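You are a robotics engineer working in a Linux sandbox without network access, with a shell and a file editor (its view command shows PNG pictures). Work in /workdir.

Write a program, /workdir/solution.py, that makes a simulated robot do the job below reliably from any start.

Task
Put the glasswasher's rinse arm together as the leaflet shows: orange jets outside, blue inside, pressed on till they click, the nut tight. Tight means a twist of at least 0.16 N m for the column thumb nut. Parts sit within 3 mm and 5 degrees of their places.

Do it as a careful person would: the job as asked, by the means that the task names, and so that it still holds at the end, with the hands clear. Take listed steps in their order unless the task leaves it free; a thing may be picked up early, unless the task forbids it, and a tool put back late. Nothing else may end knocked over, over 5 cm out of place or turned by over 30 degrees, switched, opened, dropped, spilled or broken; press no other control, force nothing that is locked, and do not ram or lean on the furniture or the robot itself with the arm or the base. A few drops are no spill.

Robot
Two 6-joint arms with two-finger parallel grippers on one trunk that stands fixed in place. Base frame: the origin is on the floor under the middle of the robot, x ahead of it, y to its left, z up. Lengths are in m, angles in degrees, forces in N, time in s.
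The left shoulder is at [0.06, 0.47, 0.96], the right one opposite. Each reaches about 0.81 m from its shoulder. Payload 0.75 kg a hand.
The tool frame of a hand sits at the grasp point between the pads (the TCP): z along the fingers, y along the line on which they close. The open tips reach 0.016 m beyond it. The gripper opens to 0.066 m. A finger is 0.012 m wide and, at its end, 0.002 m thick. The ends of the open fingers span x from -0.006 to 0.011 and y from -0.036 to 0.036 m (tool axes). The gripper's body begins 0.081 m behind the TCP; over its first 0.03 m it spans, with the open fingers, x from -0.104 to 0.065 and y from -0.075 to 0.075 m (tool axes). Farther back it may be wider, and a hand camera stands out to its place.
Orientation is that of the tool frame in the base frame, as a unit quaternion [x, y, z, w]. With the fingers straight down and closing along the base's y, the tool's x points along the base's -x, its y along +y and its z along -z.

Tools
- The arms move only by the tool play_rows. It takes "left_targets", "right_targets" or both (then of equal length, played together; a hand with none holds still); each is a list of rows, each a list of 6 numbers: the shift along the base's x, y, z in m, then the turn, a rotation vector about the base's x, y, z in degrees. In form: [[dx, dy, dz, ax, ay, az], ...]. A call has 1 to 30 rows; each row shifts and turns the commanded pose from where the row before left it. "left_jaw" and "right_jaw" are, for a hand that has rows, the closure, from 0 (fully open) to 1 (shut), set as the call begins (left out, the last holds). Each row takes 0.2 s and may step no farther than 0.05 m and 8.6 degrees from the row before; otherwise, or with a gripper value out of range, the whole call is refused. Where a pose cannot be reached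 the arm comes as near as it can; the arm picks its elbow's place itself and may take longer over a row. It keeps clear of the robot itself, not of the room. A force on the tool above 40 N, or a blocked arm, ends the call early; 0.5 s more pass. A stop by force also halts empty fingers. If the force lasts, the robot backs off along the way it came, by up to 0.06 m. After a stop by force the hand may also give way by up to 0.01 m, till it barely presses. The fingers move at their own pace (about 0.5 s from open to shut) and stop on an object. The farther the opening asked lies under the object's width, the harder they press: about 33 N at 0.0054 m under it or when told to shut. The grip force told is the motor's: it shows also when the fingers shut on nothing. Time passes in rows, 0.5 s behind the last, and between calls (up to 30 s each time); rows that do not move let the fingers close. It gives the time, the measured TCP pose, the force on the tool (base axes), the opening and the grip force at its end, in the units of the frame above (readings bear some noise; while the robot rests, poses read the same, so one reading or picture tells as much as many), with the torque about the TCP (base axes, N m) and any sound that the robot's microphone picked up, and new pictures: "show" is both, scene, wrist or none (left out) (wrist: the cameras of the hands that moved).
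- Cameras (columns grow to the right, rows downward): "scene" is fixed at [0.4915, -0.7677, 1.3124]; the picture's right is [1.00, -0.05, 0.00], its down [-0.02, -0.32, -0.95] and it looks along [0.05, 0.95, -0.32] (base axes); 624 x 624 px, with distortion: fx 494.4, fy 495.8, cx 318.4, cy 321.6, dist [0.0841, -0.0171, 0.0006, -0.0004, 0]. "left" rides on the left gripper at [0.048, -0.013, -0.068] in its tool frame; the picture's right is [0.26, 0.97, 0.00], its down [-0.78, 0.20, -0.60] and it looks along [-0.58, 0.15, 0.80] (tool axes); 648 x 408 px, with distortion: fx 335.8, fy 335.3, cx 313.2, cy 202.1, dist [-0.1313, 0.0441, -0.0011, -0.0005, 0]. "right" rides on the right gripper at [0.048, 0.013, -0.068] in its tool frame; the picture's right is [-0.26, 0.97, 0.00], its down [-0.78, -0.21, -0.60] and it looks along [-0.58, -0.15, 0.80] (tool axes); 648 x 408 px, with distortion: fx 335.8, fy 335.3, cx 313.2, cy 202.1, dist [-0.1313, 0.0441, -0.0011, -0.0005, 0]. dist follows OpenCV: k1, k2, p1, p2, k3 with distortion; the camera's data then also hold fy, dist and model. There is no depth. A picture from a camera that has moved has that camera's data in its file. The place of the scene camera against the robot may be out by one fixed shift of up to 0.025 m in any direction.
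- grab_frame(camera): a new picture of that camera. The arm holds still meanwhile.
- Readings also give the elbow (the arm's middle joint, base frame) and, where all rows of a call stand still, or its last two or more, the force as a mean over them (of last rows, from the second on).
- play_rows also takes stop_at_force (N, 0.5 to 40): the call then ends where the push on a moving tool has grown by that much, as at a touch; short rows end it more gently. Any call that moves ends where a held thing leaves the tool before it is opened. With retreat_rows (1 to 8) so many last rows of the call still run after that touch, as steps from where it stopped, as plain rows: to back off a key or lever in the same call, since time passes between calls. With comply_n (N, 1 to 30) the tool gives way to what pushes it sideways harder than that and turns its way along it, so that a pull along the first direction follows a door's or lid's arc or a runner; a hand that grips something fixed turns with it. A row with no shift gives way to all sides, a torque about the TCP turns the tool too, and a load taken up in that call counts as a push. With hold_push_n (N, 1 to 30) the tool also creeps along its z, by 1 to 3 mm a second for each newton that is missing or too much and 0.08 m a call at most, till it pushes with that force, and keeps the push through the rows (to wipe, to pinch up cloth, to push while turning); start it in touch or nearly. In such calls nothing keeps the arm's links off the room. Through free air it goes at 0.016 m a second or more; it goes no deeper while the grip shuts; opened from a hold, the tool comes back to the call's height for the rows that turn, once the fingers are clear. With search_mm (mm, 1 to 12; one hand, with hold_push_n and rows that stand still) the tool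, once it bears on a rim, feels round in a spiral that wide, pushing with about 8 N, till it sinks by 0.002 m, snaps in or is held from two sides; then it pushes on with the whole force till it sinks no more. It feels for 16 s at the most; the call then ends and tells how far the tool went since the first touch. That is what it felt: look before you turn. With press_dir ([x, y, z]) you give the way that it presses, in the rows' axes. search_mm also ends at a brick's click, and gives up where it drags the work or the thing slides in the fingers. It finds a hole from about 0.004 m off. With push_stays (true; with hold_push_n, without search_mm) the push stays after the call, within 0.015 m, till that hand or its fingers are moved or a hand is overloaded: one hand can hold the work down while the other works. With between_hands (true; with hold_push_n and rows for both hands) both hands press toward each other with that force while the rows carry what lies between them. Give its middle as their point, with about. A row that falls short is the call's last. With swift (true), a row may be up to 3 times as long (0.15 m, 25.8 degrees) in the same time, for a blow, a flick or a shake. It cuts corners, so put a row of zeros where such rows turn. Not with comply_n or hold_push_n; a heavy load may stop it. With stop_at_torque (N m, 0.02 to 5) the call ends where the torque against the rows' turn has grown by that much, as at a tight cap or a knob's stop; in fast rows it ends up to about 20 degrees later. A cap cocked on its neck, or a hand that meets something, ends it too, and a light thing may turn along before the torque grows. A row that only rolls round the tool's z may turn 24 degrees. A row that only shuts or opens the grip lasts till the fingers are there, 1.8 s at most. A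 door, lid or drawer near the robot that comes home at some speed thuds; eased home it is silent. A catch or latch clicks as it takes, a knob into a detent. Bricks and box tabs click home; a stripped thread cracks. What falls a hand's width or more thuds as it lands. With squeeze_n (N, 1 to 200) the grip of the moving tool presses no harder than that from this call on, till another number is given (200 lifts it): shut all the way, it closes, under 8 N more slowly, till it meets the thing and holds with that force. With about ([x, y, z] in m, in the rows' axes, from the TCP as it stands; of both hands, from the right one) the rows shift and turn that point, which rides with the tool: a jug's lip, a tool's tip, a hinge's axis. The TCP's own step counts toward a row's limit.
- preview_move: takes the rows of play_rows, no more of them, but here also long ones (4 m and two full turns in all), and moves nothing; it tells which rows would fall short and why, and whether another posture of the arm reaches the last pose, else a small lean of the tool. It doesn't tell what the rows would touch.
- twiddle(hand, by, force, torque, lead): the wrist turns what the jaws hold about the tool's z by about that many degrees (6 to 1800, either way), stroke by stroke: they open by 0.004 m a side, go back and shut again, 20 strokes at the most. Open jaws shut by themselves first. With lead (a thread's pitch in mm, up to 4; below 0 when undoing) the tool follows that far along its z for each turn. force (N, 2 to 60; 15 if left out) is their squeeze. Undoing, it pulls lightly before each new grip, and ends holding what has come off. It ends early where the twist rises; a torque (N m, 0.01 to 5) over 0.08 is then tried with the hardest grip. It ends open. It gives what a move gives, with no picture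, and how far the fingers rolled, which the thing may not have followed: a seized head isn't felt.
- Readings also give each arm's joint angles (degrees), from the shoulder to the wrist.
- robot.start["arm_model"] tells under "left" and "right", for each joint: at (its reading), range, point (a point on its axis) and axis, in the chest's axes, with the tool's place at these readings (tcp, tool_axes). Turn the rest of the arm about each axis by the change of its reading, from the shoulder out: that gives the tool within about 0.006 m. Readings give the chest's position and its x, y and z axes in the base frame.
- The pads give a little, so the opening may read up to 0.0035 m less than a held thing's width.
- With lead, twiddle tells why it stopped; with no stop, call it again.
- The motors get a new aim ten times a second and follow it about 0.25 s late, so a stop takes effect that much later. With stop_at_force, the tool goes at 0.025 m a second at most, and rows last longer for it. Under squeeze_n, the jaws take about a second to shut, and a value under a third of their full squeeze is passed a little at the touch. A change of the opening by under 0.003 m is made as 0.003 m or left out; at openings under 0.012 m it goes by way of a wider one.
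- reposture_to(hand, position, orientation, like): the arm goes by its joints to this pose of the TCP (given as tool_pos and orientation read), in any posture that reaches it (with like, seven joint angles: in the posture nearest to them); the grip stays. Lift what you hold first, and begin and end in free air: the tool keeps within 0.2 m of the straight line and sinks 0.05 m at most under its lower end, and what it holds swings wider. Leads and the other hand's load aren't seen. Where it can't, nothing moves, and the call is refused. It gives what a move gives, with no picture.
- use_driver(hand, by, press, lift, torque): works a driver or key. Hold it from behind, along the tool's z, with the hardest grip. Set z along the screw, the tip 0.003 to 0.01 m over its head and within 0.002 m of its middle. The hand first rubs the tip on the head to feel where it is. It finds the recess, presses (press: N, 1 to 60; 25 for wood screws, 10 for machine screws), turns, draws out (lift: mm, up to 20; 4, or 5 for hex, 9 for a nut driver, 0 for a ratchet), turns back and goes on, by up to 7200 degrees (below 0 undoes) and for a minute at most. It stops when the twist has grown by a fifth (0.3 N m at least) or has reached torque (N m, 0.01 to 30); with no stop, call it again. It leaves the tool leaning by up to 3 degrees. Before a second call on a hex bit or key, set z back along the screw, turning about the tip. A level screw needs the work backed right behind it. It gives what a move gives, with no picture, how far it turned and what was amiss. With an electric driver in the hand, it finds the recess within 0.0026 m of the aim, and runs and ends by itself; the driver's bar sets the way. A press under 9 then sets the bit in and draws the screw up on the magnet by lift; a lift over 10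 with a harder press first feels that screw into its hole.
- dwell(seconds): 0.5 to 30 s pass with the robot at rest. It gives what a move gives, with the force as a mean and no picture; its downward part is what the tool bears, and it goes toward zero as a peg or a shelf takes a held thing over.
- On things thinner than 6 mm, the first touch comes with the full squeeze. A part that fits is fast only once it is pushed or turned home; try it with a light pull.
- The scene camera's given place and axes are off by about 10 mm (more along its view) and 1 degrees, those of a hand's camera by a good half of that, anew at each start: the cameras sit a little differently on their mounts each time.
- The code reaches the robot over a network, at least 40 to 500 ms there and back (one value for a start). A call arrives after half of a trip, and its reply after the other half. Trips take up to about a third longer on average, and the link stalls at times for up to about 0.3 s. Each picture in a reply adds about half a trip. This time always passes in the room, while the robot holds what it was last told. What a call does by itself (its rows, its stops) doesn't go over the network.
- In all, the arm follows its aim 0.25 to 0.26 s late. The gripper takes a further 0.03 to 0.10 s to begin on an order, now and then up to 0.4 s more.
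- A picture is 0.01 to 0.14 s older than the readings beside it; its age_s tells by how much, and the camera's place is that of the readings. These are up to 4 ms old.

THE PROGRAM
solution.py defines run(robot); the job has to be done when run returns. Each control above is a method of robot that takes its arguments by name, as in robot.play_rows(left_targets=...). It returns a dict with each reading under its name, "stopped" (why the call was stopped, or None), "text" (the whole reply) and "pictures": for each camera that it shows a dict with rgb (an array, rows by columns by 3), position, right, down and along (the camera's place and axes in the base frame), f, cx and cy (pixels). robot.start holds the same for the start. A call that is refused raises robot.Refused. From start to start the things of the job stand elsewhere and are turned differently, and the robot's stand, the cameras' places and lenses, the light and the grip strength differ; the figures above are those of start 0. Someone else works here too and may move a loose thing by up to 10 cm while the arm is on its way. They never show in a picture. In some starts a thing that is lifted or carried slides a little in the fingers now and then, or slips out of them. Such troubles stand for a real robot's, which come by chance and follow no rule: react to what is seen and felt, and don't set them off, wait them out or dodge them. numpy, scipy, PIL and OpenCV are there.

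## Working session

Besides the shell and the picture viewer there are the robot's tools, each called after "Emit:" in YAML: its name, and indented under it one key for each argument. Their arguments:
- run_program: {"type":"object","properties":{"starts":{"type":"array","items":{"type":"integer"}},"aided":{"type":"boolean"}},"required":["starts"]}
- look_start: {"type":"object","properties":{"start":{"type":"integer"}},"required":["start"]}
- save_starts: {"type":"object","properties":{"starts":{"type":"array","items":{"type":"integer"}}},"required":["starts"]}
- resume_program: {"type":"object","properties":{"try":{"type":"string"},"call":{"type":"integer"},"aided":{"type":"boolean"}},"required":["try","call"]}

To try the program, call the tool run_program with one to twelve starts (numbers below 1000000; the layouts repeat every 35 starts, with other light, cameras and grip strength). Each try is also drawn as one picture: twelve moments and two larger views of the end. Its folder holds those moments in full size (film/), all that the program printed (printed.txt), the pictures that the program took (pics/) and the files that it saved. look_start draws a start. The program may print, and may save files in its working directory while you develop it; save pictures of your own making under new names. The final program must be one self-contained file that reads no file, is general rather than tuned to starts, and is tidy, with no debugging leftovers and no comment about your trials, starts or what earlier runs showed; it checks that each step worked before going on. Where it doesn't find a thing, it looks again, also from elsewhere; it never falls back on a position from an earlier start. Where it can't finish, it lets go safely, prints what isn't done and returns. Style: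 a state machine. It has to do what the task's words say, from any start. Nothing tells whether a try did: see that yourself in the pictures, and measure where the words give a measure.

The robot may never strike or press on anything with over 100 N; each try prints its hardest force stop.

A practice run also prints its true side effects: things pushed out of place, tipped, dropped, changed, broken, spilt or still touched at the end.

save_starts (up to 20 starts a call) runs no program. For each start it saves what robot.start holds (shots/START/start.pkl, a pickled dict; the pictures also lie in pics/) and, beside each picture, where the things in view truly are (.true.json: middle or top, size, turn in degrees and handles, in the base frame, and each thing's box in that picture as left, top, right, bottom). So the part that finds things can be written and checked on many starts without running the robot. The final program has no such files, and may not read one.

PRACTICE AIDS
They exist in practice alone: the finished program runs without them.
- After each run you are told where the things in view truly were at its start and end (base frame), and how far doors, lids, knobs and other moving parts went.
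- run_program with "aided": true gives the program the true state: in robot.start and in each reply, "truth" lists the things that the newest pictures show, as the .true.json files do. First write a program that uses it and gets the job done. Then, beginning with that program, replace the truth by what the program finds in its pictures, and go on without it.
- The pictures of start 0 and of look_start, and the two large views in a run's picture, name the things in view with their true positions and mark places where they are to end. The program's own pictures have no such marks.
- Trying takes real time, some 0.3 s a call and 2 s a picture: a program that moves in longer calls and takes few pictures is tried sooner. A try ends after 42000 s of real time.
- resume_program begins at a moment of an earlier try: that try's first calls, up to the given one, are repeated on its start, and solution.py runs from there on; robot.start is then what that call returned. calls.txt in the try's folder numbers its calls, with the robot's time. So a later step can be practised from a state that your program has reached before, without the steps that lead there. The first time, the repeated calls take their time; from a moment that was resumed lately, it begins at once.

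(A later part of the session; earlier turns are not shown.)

```bash
cd /workdir && ls -la . src dev && wc -l src/* && cat src/00_head.py src/10_geometry.py
```

```text
.:
total 48
drwxr-xr-x 10 agent agent 4096 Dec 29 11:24 .
drwxr-xr-x 22 root  root  4096 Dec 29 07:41 ..
drwxr-xr-x  2 agent agent 4096 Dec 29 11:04 ck
drwxr-xr-x  2 agent agent 4096 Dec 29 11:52 data
drwxr-xr-x  3 agent agent 4096 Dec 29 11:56 dev
drwxr-xr-x  2 agent agent 4096 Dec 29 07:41 pics
drwxr-xr-x 44 agent agent 4096 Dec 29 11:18 runs
drwxr-xr-x 42 agent agent 4096 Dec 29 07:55 shots
-rw-r--r--  1 agent agent  803 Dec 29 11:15 solution.py
drwxr-xr-x  2 agent agent 4096 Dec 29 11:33 src
drwxr-xr-x  3 agent agent 4096 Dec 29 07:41 start0

dev:
total 26528
drwxr-xr-x  3 agent agent    4096 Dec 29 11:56 .
drwxr-xr-x 10 agent agent    4096 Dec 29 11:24 ..
drwxr-xr-x  2 agent agent    4096 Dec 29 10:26 __pycache__
-rw-r--r--  1 agent agent    1136 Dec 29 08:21 an1.py
-rw-r--r--  1 agent agent     739 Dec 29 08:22 an2.py
-rw-r--r--  1 agent agent     556 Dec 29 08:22 an3.py
-rw-r--r--  1 agent agent    1131 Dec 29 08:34 an4.py
-rw-r--r--  1 agent agent    1542 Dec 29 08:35 an5.py
-rw-r--r--  1 agent agent     726 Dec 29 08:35 an6.py
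-rw-r--r--  1 agent agent     421 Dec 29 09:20 an7.py
-rw-r--r--  1 agent agent     833 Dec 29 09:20 an8.py
-rw-r--r--  1 agent agent    2713 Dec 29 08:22 ba0.py
-rw-r--r--  1 agent agent    3202 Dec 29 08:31 ba1.py
-rw-r--r--  1 agent agent    2209 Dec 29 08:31 ba2.py
-rw-r--r--  1 agent agent     217 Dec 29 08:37 build.py
-rw-r--r--  1 agent agent     976 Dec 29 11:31 cal2.py
-rw-r--r--  1 agent agent     360 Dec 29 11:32 cal3.py
-rw-r--r--  1 agent agent    1095 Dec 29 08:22 cam.py
-rw-r--r--  1 agent agent    1876 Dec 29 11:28 col.py
-rw-r--r--  1 agent agent     996 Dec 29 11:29 col2.py
-rw-r--r--  1 agent agent     472 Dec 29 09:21 crop.py
-rw-r--r--  1 agent agent    3664 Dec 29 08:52 design.py
-rw-r--r--  1 agent agent    3962 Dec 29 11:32 dims.py
-rw-r--r--  1 agent agent    2681 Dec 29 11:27 dims2.py
-rw-r--r--  1 agent agent    1539 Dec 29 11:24 ds.py
-rw-r--r--  1 agent agent    8858 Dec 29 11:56 exp.py
-rw-r--r--  1 agent agent    2110 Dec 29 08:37 fing.py
-rw-r--r--  1 agent agent    2213 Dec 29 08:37 fing2.py
-rw-r--r--  1 agent agent    1825 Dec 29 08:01 kin.py
-rw-r--r--  1 agent agent     306 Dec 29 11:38 lab.py
-rw-r--r--  1 agent agent     758 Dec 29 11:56 lay.py
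-rw-r--r--  1 agent agent 1055778 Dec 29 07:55 leaf0.png
-rw-r--r--  1 agent agent   50482 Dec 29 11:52 lib.py
-rw-r--r--  1 agent agent  248498 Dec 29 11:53 m.png
-rw-r--r--  1 agent agent 2880272 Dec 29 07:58 m1.png
-rw-r--r--  1 agent agent    1068 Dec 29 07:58 mont.py
-rw-r--r--  1 agent agent     610 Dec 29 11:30 mos.py
-rw-r--r--  1 agent agent     511 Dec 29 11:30 mv.py
-rw-r--r--  1 agent agent    1338 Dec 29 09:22 ov.py
-rw-r--r--  1 agent agent    1035 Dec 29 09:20 plot.py
-rw-r--r--  1 agent agent 4123820 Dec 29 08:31 poses0.pkl
-rw-r--r--  1 agent agent 4079945 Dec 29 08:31 poses17.pkl
-rw-r--r--  1 agent agent 4169861 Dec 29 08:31 poses5.pkl
-rw-r--r--  1 agent agent     887 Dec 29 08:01 rec.py
-rwxr-xr-x  1 agent agent     287 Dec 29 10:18 show.sh
-rw-r--r--  1 agent agent    1159 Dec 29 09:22 t1.py
-rw-r--r--  1 agent agent     559 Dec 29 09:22 t2.py
-rw-r--r--  1 agent agent    1102 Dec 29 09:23 t3.py
-rw-r--r--  1 agent agent     573 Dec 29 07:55 tab.py
-rw-r--r--  1 agent agent   36887 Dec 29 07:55 tab.txt
-rw-r--r--  1 agent agent    1089 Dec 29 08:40 tcal.py
-rw-r--r--  1 agent agent     940 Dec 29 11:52 tclut.py
-rw-r--r--  1 agent agent    1931 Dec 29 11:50 tfind.py
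-rw-r--r--  1 agent agent    1053 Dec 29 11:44 tnut.py
-rw-r--r--  1 agent agent 3602743 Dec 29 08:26 tracks0.pkl
-rw-r--r--  1 agent agent 3295328 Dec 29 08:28 tracks17.pkl
-rw-r--r--  1 agent agent 3392837 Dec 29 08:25 tracks5.pkl
-rw-r--r--  1 agent agent     885 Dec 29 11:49 trank.py

src:
total 76
drwxr-xr-x  2 agent agent  4096 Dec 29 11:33 .
drwxr-xr-x 10 agent agent  4096 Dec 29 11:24 ..
-rw-r--r--  1 agent agent   288 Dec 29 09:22 00_head.py
-rw-r--r--  1 agent agent  5061 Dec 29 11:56 10_geometry.py
-rw-r--r--  1 agent agent  5703 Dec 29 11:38 20_camera.py
-rw-r--r--  1 agent agent  8417 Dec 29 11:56 30_hand.py
-rw-r--r--  1 agent agent  9747 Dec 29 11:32 40_calibration.py
-rw-r--r--  1 agent agent 11610 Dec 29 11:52 50_shapes.py
-rw-r--r--  1 agent agent  9966 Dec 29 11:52 60_finding.py
   15 src/00_head.py
  155 src/10_geometry.py
  123 src/20_camera.py
  172 src/30_hand.py
  182 src/40_calibration.py
  225 src/50_shapes.py
  190 src/60_finding.py
 1062 total
"""Puts the glasswasher's rinse arm together as the leaflet shows."""
import functools
import itertools
import math

import cv2
import numpy as np
from scipy.optimize import least_squares
from scipy.spatial.transform import Rotation

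cv2.setNumThreads(1)
MM = 0.001
DEG = math.pi / 180


# ------------------------------------------------------------------ geometry

UP = np.array([0.0, 0.0, 1.0])
FINGERS_DOWN = np.diag([-1.0, 1.0, -1.0])


def rot_x(a):
    c, s = math.cos(a), math.sin(a)
    return np.array([[1, 0, 0], [0, c, -s], [0, s, c]])


def rot_y(a):
    c, s = math.cos(a), math.sin(a)
    return np.array([[c, 0, s], [0, 1, 0], [-s, 0, c]])


def rot_z(a):
    c, s = math.cos(a), math.sin(a)
    return np.array([[c, -s, 0], [s, c, 0], [0, 0, 1]])


def rot_of(vector):
    return cv2.Rodrigues(np.asarray(vector, float).reshape(3, 1))[0]


def vector_of(rotation):
    return Rotation.from_matrix(rotation).as_rotvec()


def unit(v):
    return v / (np.linalg.norm(v, axis=-1, keepdims=True) + 1e-12)


def angle_between(a, b):
    return math.acos(np.clip(unit(np.asarray(a, float)) @ unit(np.asarray(b, float)), -1, 1))


def wrap(a):
    return (a + math.pi) % (2 * math.pi) - math.pi


def heading(v):
    return math.atan2(v[1], v[0])


def level(angle):
    return np.array([math.cos(angle), math.sin(angle), 0.0])


def turn_onto(a, b):
    """The smallest rotation that takes direction a to direction b."""
    axis = np.cross(a, b)
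    if np.linalg.norm(axis) < 1e-9:
        axis = np.cross(a, [1, 0, 0] if abs(unit(a)[0]) < 0.9 else [0, 1, 0])
    return rot_of(unit(axis) * angle_between(a, b))


def frame(rotation=None, position=(0, 0, 0)):
    pose = np.eye(4)
    if rotation is not None:
        pose[:3, :3] = rotation
    pose[:3, 3] = position
    return pose


def inverse(pose):
    return frame(pose[:3, :3].T, -pose[:3, :3].T @ pose[:3, 3])


def carry(pose, points):
    return np.asarray(points) @ pose[:3, :3].T + pose[:3, 3]


def shifted(poses, shift):
    moved = np.array(poses, float)
    moved[..., :3, 3] += shift
    return moved


def nudged(pose, step):
    """The pose after a shift (step[:3]) and a turn (step[3:]) about its own origin, both in outer axes."""
    return frame(rot_of(step[3:6]) @ pose[:3, :3], pose[:3, 3] + step[:3])


def step_between(a, b):
    return np.r_[b[:3, 3] - a[:3, 3], vector_of(b[:3, :3] @ a[:3, :3].T)]


def attitude(yaw, pitch=0.0, roll=0.0):
    """Fingers down with the camera looking along yaw, then raised that way by pitch and sideways by roll."""
    return rot_z(yaw) @ rot_y(-pitch) @ rot_x(roll) @ FINGERS_DOWN


def slopes_of(function, x, steps):
    """A function's value and its Jacobian, by forward differences."""
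    value = function(x)
    return value, np.stack([(function(x + d) - value) / d.sum() for d in np.diag(steps)], -1)


def newton_step(residuals, x, steps):
    value, slopes = slopes_of(residuals, x, steps)
    return x - steps * np.linalg.lstsq(slopes * steps, value, rcond=None)[0]


# ------------------------------------------------------------------ the arms' kinematics

SHOULDERS = {'left': np.array([0.06, 0.47, 0.96]), 'right': np.array([0.06, -0.47, 0.96])}
UPPER_ARM = np.array([0.05955, 0.0, 0.3])
FOREARM = 0.3
WRIST_TO_TCP = 0.1998
JOINT_MIN = np.radians([-170, -100, 20, -150, 8, -168])
JOINT_MAX = np.radians([170, 68, 170, 150, 124.5, 168])


def chain(side, q):
    """The tool's pose, and a point on and the direction of each joint's axis."""
    waist = rot_z(q[0])
    upper = waist @ rot_y(q[1])
    fore = upper @ rot_y(q[2])
    rolled = fore @ rot_z(q[3])
    hand = rolled @ rot_y(q[4])
    shoulder = SHOULDERS[side]
    elbow = shoulder + upper @ UPPER_ARM
    wrist = elbow + FOREARM * fore[:, 2]
    tool = frame(hand @ rot_z(q[5]), wrist + WRIST_TO_TCP * hand[:, 2])
    points = np.array([shoulder, shoulder, elbow, elbow, wrist, wrist])
    axes = np.array([UP, upper[:, 1], fore[:, 1], fore[:, 2], hand[:, 1], hand[:, 2]])
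    return tool, points, axes


def forward(side, q):
    return chain(side, q)[0]


def jacobian(side, q, point=(0, 0, 0)):
    tool, points, axes = chain(side, q)
    return np.vstack([np.cross(axes, carry(tool, point) - points).T, axes.T])


def solve_joints(side, poses):
    """Elbow-up joint angles for a tool pose or an array of them; NaN where the wrist is out of reach."""
    x, y, z = np.moveaxis(poses[..., :3, 3] - WRIST_TO_TCP * poses[..., :3, 2] - SHOULDERS[side], -1, 0)
    upper, kink = math.hypot(UPPER_ARM[0], UPPER_ARM[2]), math.atan2(UPPER_ARM[0], UPPER_ARM[2])
    cosine = (x * x + y * y + z * z - upper ** 2 - FOREARM ** 2) / (2 * upper * FOREARM)
    bend = np.arccos(np.where(np.abs(cosine) <= 1, cosine, np.nan))
    waist = np.arctan2(y, x)
    lean = np.arctan2(np.hypot(x, y), z) - np.arctan2(FOREARM * np.sin(bend), upper + FOREARM * cosine)
    cw, sw, cf, sf = (f(a)[..., None] for a in (waist, lean + bend) for f in (np.cos, np.sin))
    outward = cw * poses[..., 0, :3] + sw * poses[..., 1, :3]
    wx, wz = cf * outward - sf * poses[..., 2, :3], sf * outward + cf * poses[..., 2, :3]
    wy = cw * poses[..., 1, :3] - sw * poses[..., 0, :3]
    return np.stack([waist, lean - kink, bend + kink, np.arctan2(wy[..., 2], wx[..., 2]),
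                     np.arccos(np.clip(wz[..., 2], -1, 1)), np.arctan2(wz[..., 1], -wz[..., 0])], -1)
```

```bash
cd /workdir && cat src/20_camera.py src/30_hand.py
```

```text
# ------------------------------------------------------------------ pictures

OTHER, GREEN, WOOD, PALE, BLUE, ORANGE, RED = range(7)


def colours_of(rgb):
    """The colour of each pixel. Warm tones are pale, wood or orange by their saturation against the top's."""
    hue, saturation, value = cv2.split(cv2.cvtColor(cv2.GaussianBlur(rgb, (0, 0), 1.0), cv2.COLOR_RGB2HSV))
    warm = (hue >= 7) & (hue <= 32) & (value >= 70)
    wood = np.median(np.r_[saturation[warm & (saturation > 60)][::20], np.full(100, 105)])
    tests = {GREEN: (hue >= 55) & (hue <= 99) & (saturation >= 35) & (value >= 35),
             PALE: (saturation < 0.55 * wood) & (value >= 60),
             WOOD: warm & (saturation <= wood + 38),
             ORANGE: warm,
             BLUE: (hue >= 100) & (hue <= 125) & (saturation >= 70) & (value >= 40),
             RED: ((hue < 7) | (hue >= 170)) & (saturation >= 90) & (value >= 40)}
    return np.select(list(tests.values()), list(tests), OTHER).astype(np.uint8)


class View:
    """A hand camera's picture, with the joint readings and the opening at which it was taken."""

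    def __init__(self, hand, picture):
        self.hand = hand
        self.q = hand.q.copy()
        self.opening = hand.opening
        self.rgb = np.ascontiguousarray(picture['rgb'][:, :, :3])
        self.size = np.array(self.rgb.shape[1::-1])
        self.focal = np.array([picture['f'], picture.get('fy', picture['f'])], float)
        self.centre = np.array([picture['cx'], picture['cy']], float)
        self.lens = np.array(picture.get('dist', np.zeros(5)), float)
        self.locate()

    def locate(self):
        self.tool = self.hand.pose_at(self.q)
        self.camera = self.tool @ self.hand.mount

    @property
    def eye(self):
        return self.camera[:3, 3]

    def hidden(self):
        return finger_mask(self, 3)

    def colours(self):
        return colours_of(self.rgb)

    def tones(self):
        return cv2.GaussianBlur(self.rgb.astype(np.int16) * 16, (0, 0), 0.6)

    def grain(self):
        """The edges' directions as vectors of twice their angle, blurred, with weak and strong edges nearly alike."""
        gx, gy = (cv2.Sobel(self.tones, cv2.CV_32F, *order, scale=1 / 128) for order in ((1, 0), (0, 1)))
        doubled = np.dstack([(gx * gx - gy * gy).sum(2), 2 * (gx * gy).sum(2)])
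        power = np.linalg.norm(doubled, axis=2, keepdims=True)
        doubled *= (self.hidden == 0)[..., None] * 1000 / (power + 150)
        return cv2.GaussianBlur(doubled, (0, 0), 1.5).astype(np.int16)

    def pixels(self, local):
        """Pixels of points in camera axes; far outside the picture for points that the lens can't see."""
        depth = np.maximum(local[..., 2], 1e-4)
        x, y = local[..., 0] / depth, local[..., 1] / depth
        r2 = x * x + y * y
        shrink = np.sqrt(np.minimum(1, 2.6 / (r2 + 1e-12)))
        x, y, r2 = x * shrink, y * shrink, np.minimum(r2, 2.6)
        k1, k2, p1, p2, k3 = self.lens
        radial = 1 + r2 * (k1 + r2 * (k2 + r2 * k3))
        bent = np.stack([x * radial + 2 * p1 * x * y + p2 * (r2 + 2 * x * x),
                         y * radial + p1 * (r2 + 2 * y * y) + 2 * p2 * x * y], -1)
        return bent * self.focal + self.centre

    def project(self, points):
        return self.pixels((np.asarray(points) - self.eye) @ self.camera[:3, :3])

    def local_rays(self, uv):
        matrix = np.array([[self.focal[0], 0, self.centre[0]], [0, self.focal[1], self.centre[1]], [0, 0, 1]])
        flat = cv2.undistortPointsIter(np.asarray(uv, float).reshape(-1, 1, 2), matrix, self.lens,
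                                       None, None, (cv2.TERM_CRITERIA_COUNT, 12, 0)).reshape(-1, 2)
        return np.c_[flat, np.ones(len(flat))]

    def on_plane(self, uv, height):
        rays = self.local_rays(uv) @ self.camera[:3, :3].T
        return self.eye + rays * ((height - self.eye[2]) / np.minimum(rays[:, 2], -1e-3))[:, None]

    def inside(self, uv, margin=2):
        return np.all((uv >= margin) & (uv <= self.size - 1 - margin), -1)


def sample(image, uv):
    """Bilinear samples of an image at an array of pixels."""
    flat = np.asarray(uv, np.float32).reshape(-1, 2)
    count = len(flat)
    grid = np.zeros((count // 1000 + 1, 1000, 2), np.float32)
    grid.reshape(-1, 2)[:count] = flat
    values = cv2.remap(image, grid, None, cv2.INTER_LINEAR, borderMode=cv2.BORDER_REPLICATE)
    return values.reshape((-1,) + image.shape[2:])[:count].reshape(uv.shape[:-1] + image.shape[2:])


def edge_strengths(view, uv, normals, reach):
    """How sharply the colour changes along each normal, at whole pixels from -reach to reach."""
    across = np.arange(-reach - 0.5, reach + 1)[None, :, None] * normals[:, None, :]
    along = (normals[:, ::-1] * [-1, 1])[:, None, :]
    colours = sum(sample(view.tones, uv[:, None, :] + across + k * along) for k in (-1.2, 0, 1.2)) / 48
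    return np.linalg.norm(np.diff(colours, axis=1), axis=2)


def nearest_edges(strengths, spread):
    """Per row the offset of the strongest edge near the middle, and its strength."""
    reach = strengths.shape[1] // 2
    inner = strengths[:, 1:-1]
    peaks = (inner >= strengths[:, :-2]) & (inner >= strengths[:, 2:])
    offsets = np.arange(1 - reach, reach)
    best = (np.sqrt(inner) * peaks * np.exp(-0.5 * (offsets / spread) ** 2)).argmax(1)
    rows = np.arange(len(best))
    a, b, c = (strengths[rows, best + k] for k in range(3))
    fraction = np.clip(0.5 * (c - a) / np.maximum(2 * b - a - c, 1e-6), -0.5, 0.5)
    return offsets[best] + fraction, b * peaks[rows, best]


# ------------------------------------------------------------------ one arm with its hand and camera

FULL_OPENING = 0.066
# Each joint rests somewhere in a band round its command: friction sets the width, weight the middle.
LAG_HALF_BAND = np.radians([0.12, 0.55, 0.42, 0.2, 0.21, 0.18])
LAG_MIDDLE = np.radians([0.0, -0.7, -0.35, 0.0, -0.1, 0.0])
LAG_PER_TORQUE = np.radians([0.25, 0.3, 0.34, 1.6, 0.65, 2.2])
SAG_AT_REST = np.radians([0.0, -0.6, -0.33, 0.0, -0.1, 0.0])
ROW_TURN = 8.2 * DEG
ROLL_TURN = 23 * DEG


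def nominal_mount(side):
    s = 1 if side == 'left' else -1
    axes = np.array([[0.2565 * s, 0.9665, 0], [-0.776, 0.2058 * s, -0.5965], [-0.5765, 0.153 * s, 0.8026]]).T
    return frame(Rotation.from_matrix(axes).as_matrix(), [0.0475, -0.013 * s, -0.0675])


class Hand:
    """Takes true poses in the base frame and turns them into rows for the robot."""

    def __init__(self, rig, side, start):
        self.rig, self.side = rig, side
        self.set_errors(np.zeros(15))
        self.read(start)
        self.middle = LAG_MIDDLE.copy()
        self.sense = np.zeros(6)
        self.holding = None
        self.recover_command()

    def set_errors(self, errors):
        """Six joint offsets, the shift of the arm's foot, and the shift and turn of the camera on its mount."""
        self.errors = np.array(errors)
        self.mount = nominal_mount(self.side) @ frame(rot_of(errors[12:15]), errors[9:12])

    def read(self, reply):
        q = np.radians(reply[self.side + '_joint angles'])[[0, 1, 3, 4, 5, 6]]
        if self.side == 'left':
            q = q * [-1, 1, 1, -1, 1, -1]
        told = frame(Rotation.from_quat(reply[self.side + '_orientation']).as_matrix(), reply[self.side + '_tool_pos'])
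        weights = np.array([1 / (0.08 * MM)] * 3 + [1 / (0.05 * DEG)] * 3)
        system = np.vstack([jacobian(self.side, q) * weights[:, None], np.eye(6) / (0.035 * DEG)])
        misfit = np.r_[step_between(forward(self.side, q), told) * weights, np.zeros(6)]
        self.q = q + np.linalg.lstsq(system, misfit, rcond=None)[0]
        self.opening = float(reply[self.side + '_gripper_width'])
        self.grip_force = float(reply[self.side + '_gripper_force'])
        self.force = np.array(reply[self.side + '_force'], float)
        _, points, axes = chain(self.side, self.q)
        self.torques = np.cross(axes, points[4] - points) @ self.force + axes @ reply[self.side + '_moment']

    def recover_command(self):
        """Works out from the motors' torques where the robot holds its command, as after a stop."""
        self.command = self.q + SAG_AT_REST - LAG_PER_TORQUE * self.torques

    def pose_at(self, q):
        return shifted(forward(self.side, q + self.errors[:6]), self.errors[6:9])

    @property
    def pose(self):
        return self.pose_at(self.q)

    def joints_for(self, poses):
        """Joint readings at which the tool truly has a pose, or each of some poses; NaN where out of reach."""
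        q = solve_joints(self.side, shifted(poses, -self.errors[6:9])) - self.errors[:6]
        return np.where(np.all((q >= JOINT_MIN) & (q <= JOINT_MAX), -1, keepdims=True), q, np.nan)

    def commands_along(self, path):
        """Commands that make the joints follow a path, allowing for the friction band of each."""
        commands, last = [], self.q
        lag = self.command - self.q
        for q in path:
            moving = np.abs(q - last) > 0.05 * DEG
            self.sense = np.where(moving, np.sign(q - last), self.sense)
            lag = np.where(moving, self.middle + self.sense * LAG_HALF_BAND, lag)
            last = np.where(moving, q, last)
            commands.append(last + lag)
        return commands

    def rows_for(self, commands):
        """Rows through the commands, split where a step is too long, with the command that each row ends on."""
        rows, ends, last = [], [], self.command
        for command in commands:
            turn = ROLL_TURN if np.allclose(command[:5], last[:5]) else 8.5 * DEG
            for pieces in itertools.count(1):
                qs = np.linspace(last, command, pieces + 1)
                poses = [forward(self.side, q) for q in qs]
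                steps = np.array([step_between(a, b) for a, b in zip(poses, poses[1:])])
                if np.linalg.norm(steps[:, :3], axis=1).max() < 0.048 and \
                        np.linalg.norm(steps[:, 3:], axis=1).max() < turn:
                    break
            rows += [[*map(float, s[:3]), *map(float, np.degrees(s[3:]))] for s in steps]
            ends += list(qs[1:])
            last = command
        return rows, ends

    def learn_lag(self, before):
        """Follows the middle of each friction band, from the joints that have just moved in free air."""
        moved = (self.q - before) * self.sense > 0.2 * DEG
        seen = self.command - self.q - self.sense * LAG_HALF_BAND
        self.middle = np.where(moved, self.middle + 0.5 * (seen - self.middle), self.middle)

    def path_by_joints(self, goal, start=None, speed=0.2):
        start = self.q if start is None else start
        marks = [self.pose_at(q) for q in np.linspace(start, goal, 7)]
        steps = np.array([step_between(a, b) for a, b in zip(marks, marks[1:])])
        rows = 6 * max(np.linalg.norm(steps[:, :3], axis=1).max() / (0.2 * speed),
                       np.linalg.norm(steps[:, 3:], axis=1).max() / (0.95 * ROW_TURN))
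        return list(np.linspace(start, goal, max(1, math.ceil(rows)) + 1)[1:])

    def path_straight(self, goal, start=None, speed=0.1):
        """Joint readings along a straight move of the tool; None if any of it is out of reach."""
        start = self.pose if start is None else start
        step = step_between(start, goal)
        rows = max(1, math.ceil(max(np.linalg.norm(step[:3]) / (0.2 * speed), np.linalg.norm(step[3:]) / ROW_TURN)))
        path = [self.joints_for(nudged(start, step * (k + 1) / rows)) for k in range(rows)]
        return None if np.isnan(path).any() else path


class Rig:
    """The robot's two arms: sends their calls and keeps their readings."""

    def __init__(self, robot):
        self.robot = robot
        self.reply = robot.start
        self.hands = {side: Hand(self, side, robot.start) for side in SHOULDERS}

    def call(self, control, **arguments):
        self.reply = getattr(self.robot, control)(**arguments)
        for hand in self.hands.values():
            if hand.side + '_tool_pos' in self.reply:
                hand.read(self.reply)
        return self.reply

    def view(self, hand):
        return View(hand, self.reply['pictures'][hand.side])

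    def fell_short(self):
        return bool(self.reply.get('stopped')) or 'out of reach' in self.reply['text']

    def play(self, commands, openings=None, rest=0, look=False, **options):
        """Plays each hand's commands (a dict by hand) together; False if the robot ended the move early."""
        plans = {hand: hand.rows_for(path) for hand, path in commands.items()}
        length = max(len(rows) for rows, _ in plans.values()) + rest
        for first in range(0, length, 30):
            count = min(30, length - first)
            arguments = dict(options)
            for hand, (rows, ends) in plans.items():
                arguments[hand.side + '_targets'] = (rows[first:first + count] + [[0.0] * 6] * count)[:count]
                if openings and hand in openings:
                    arguments[hand.side + '_jaw'] = float(np.clip(1 - openings[hand] / FULL_OPENING, 0, 1))
            if look and first + count == length:
                arguments['show'] = 'wrist'
            self.call('play_rows', **arguments)
            if self.fell_short():
                for hand in plans:
                    hand.recover_command()
                return False
            for hand, (_, ends) in plans.items():
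                if ends:
                    hand.command = ends[min(first + count, len(ends)) - 1]
        return True

    def follow(self, paths, free=True, **options):
        """Moves each hand's joints along its path (a dict by hand)."""
        before = {hand: (path[-2] if len(path) > 1 else hand.q) for hand, path in paths.items() if path}
        done = self.play({hand: hand.commands_along(path) for hand, path in paths.items()}, **options)
        if done and free:
            for hand, q in before.items():
                hand.learn_lag(q)
        return done
```

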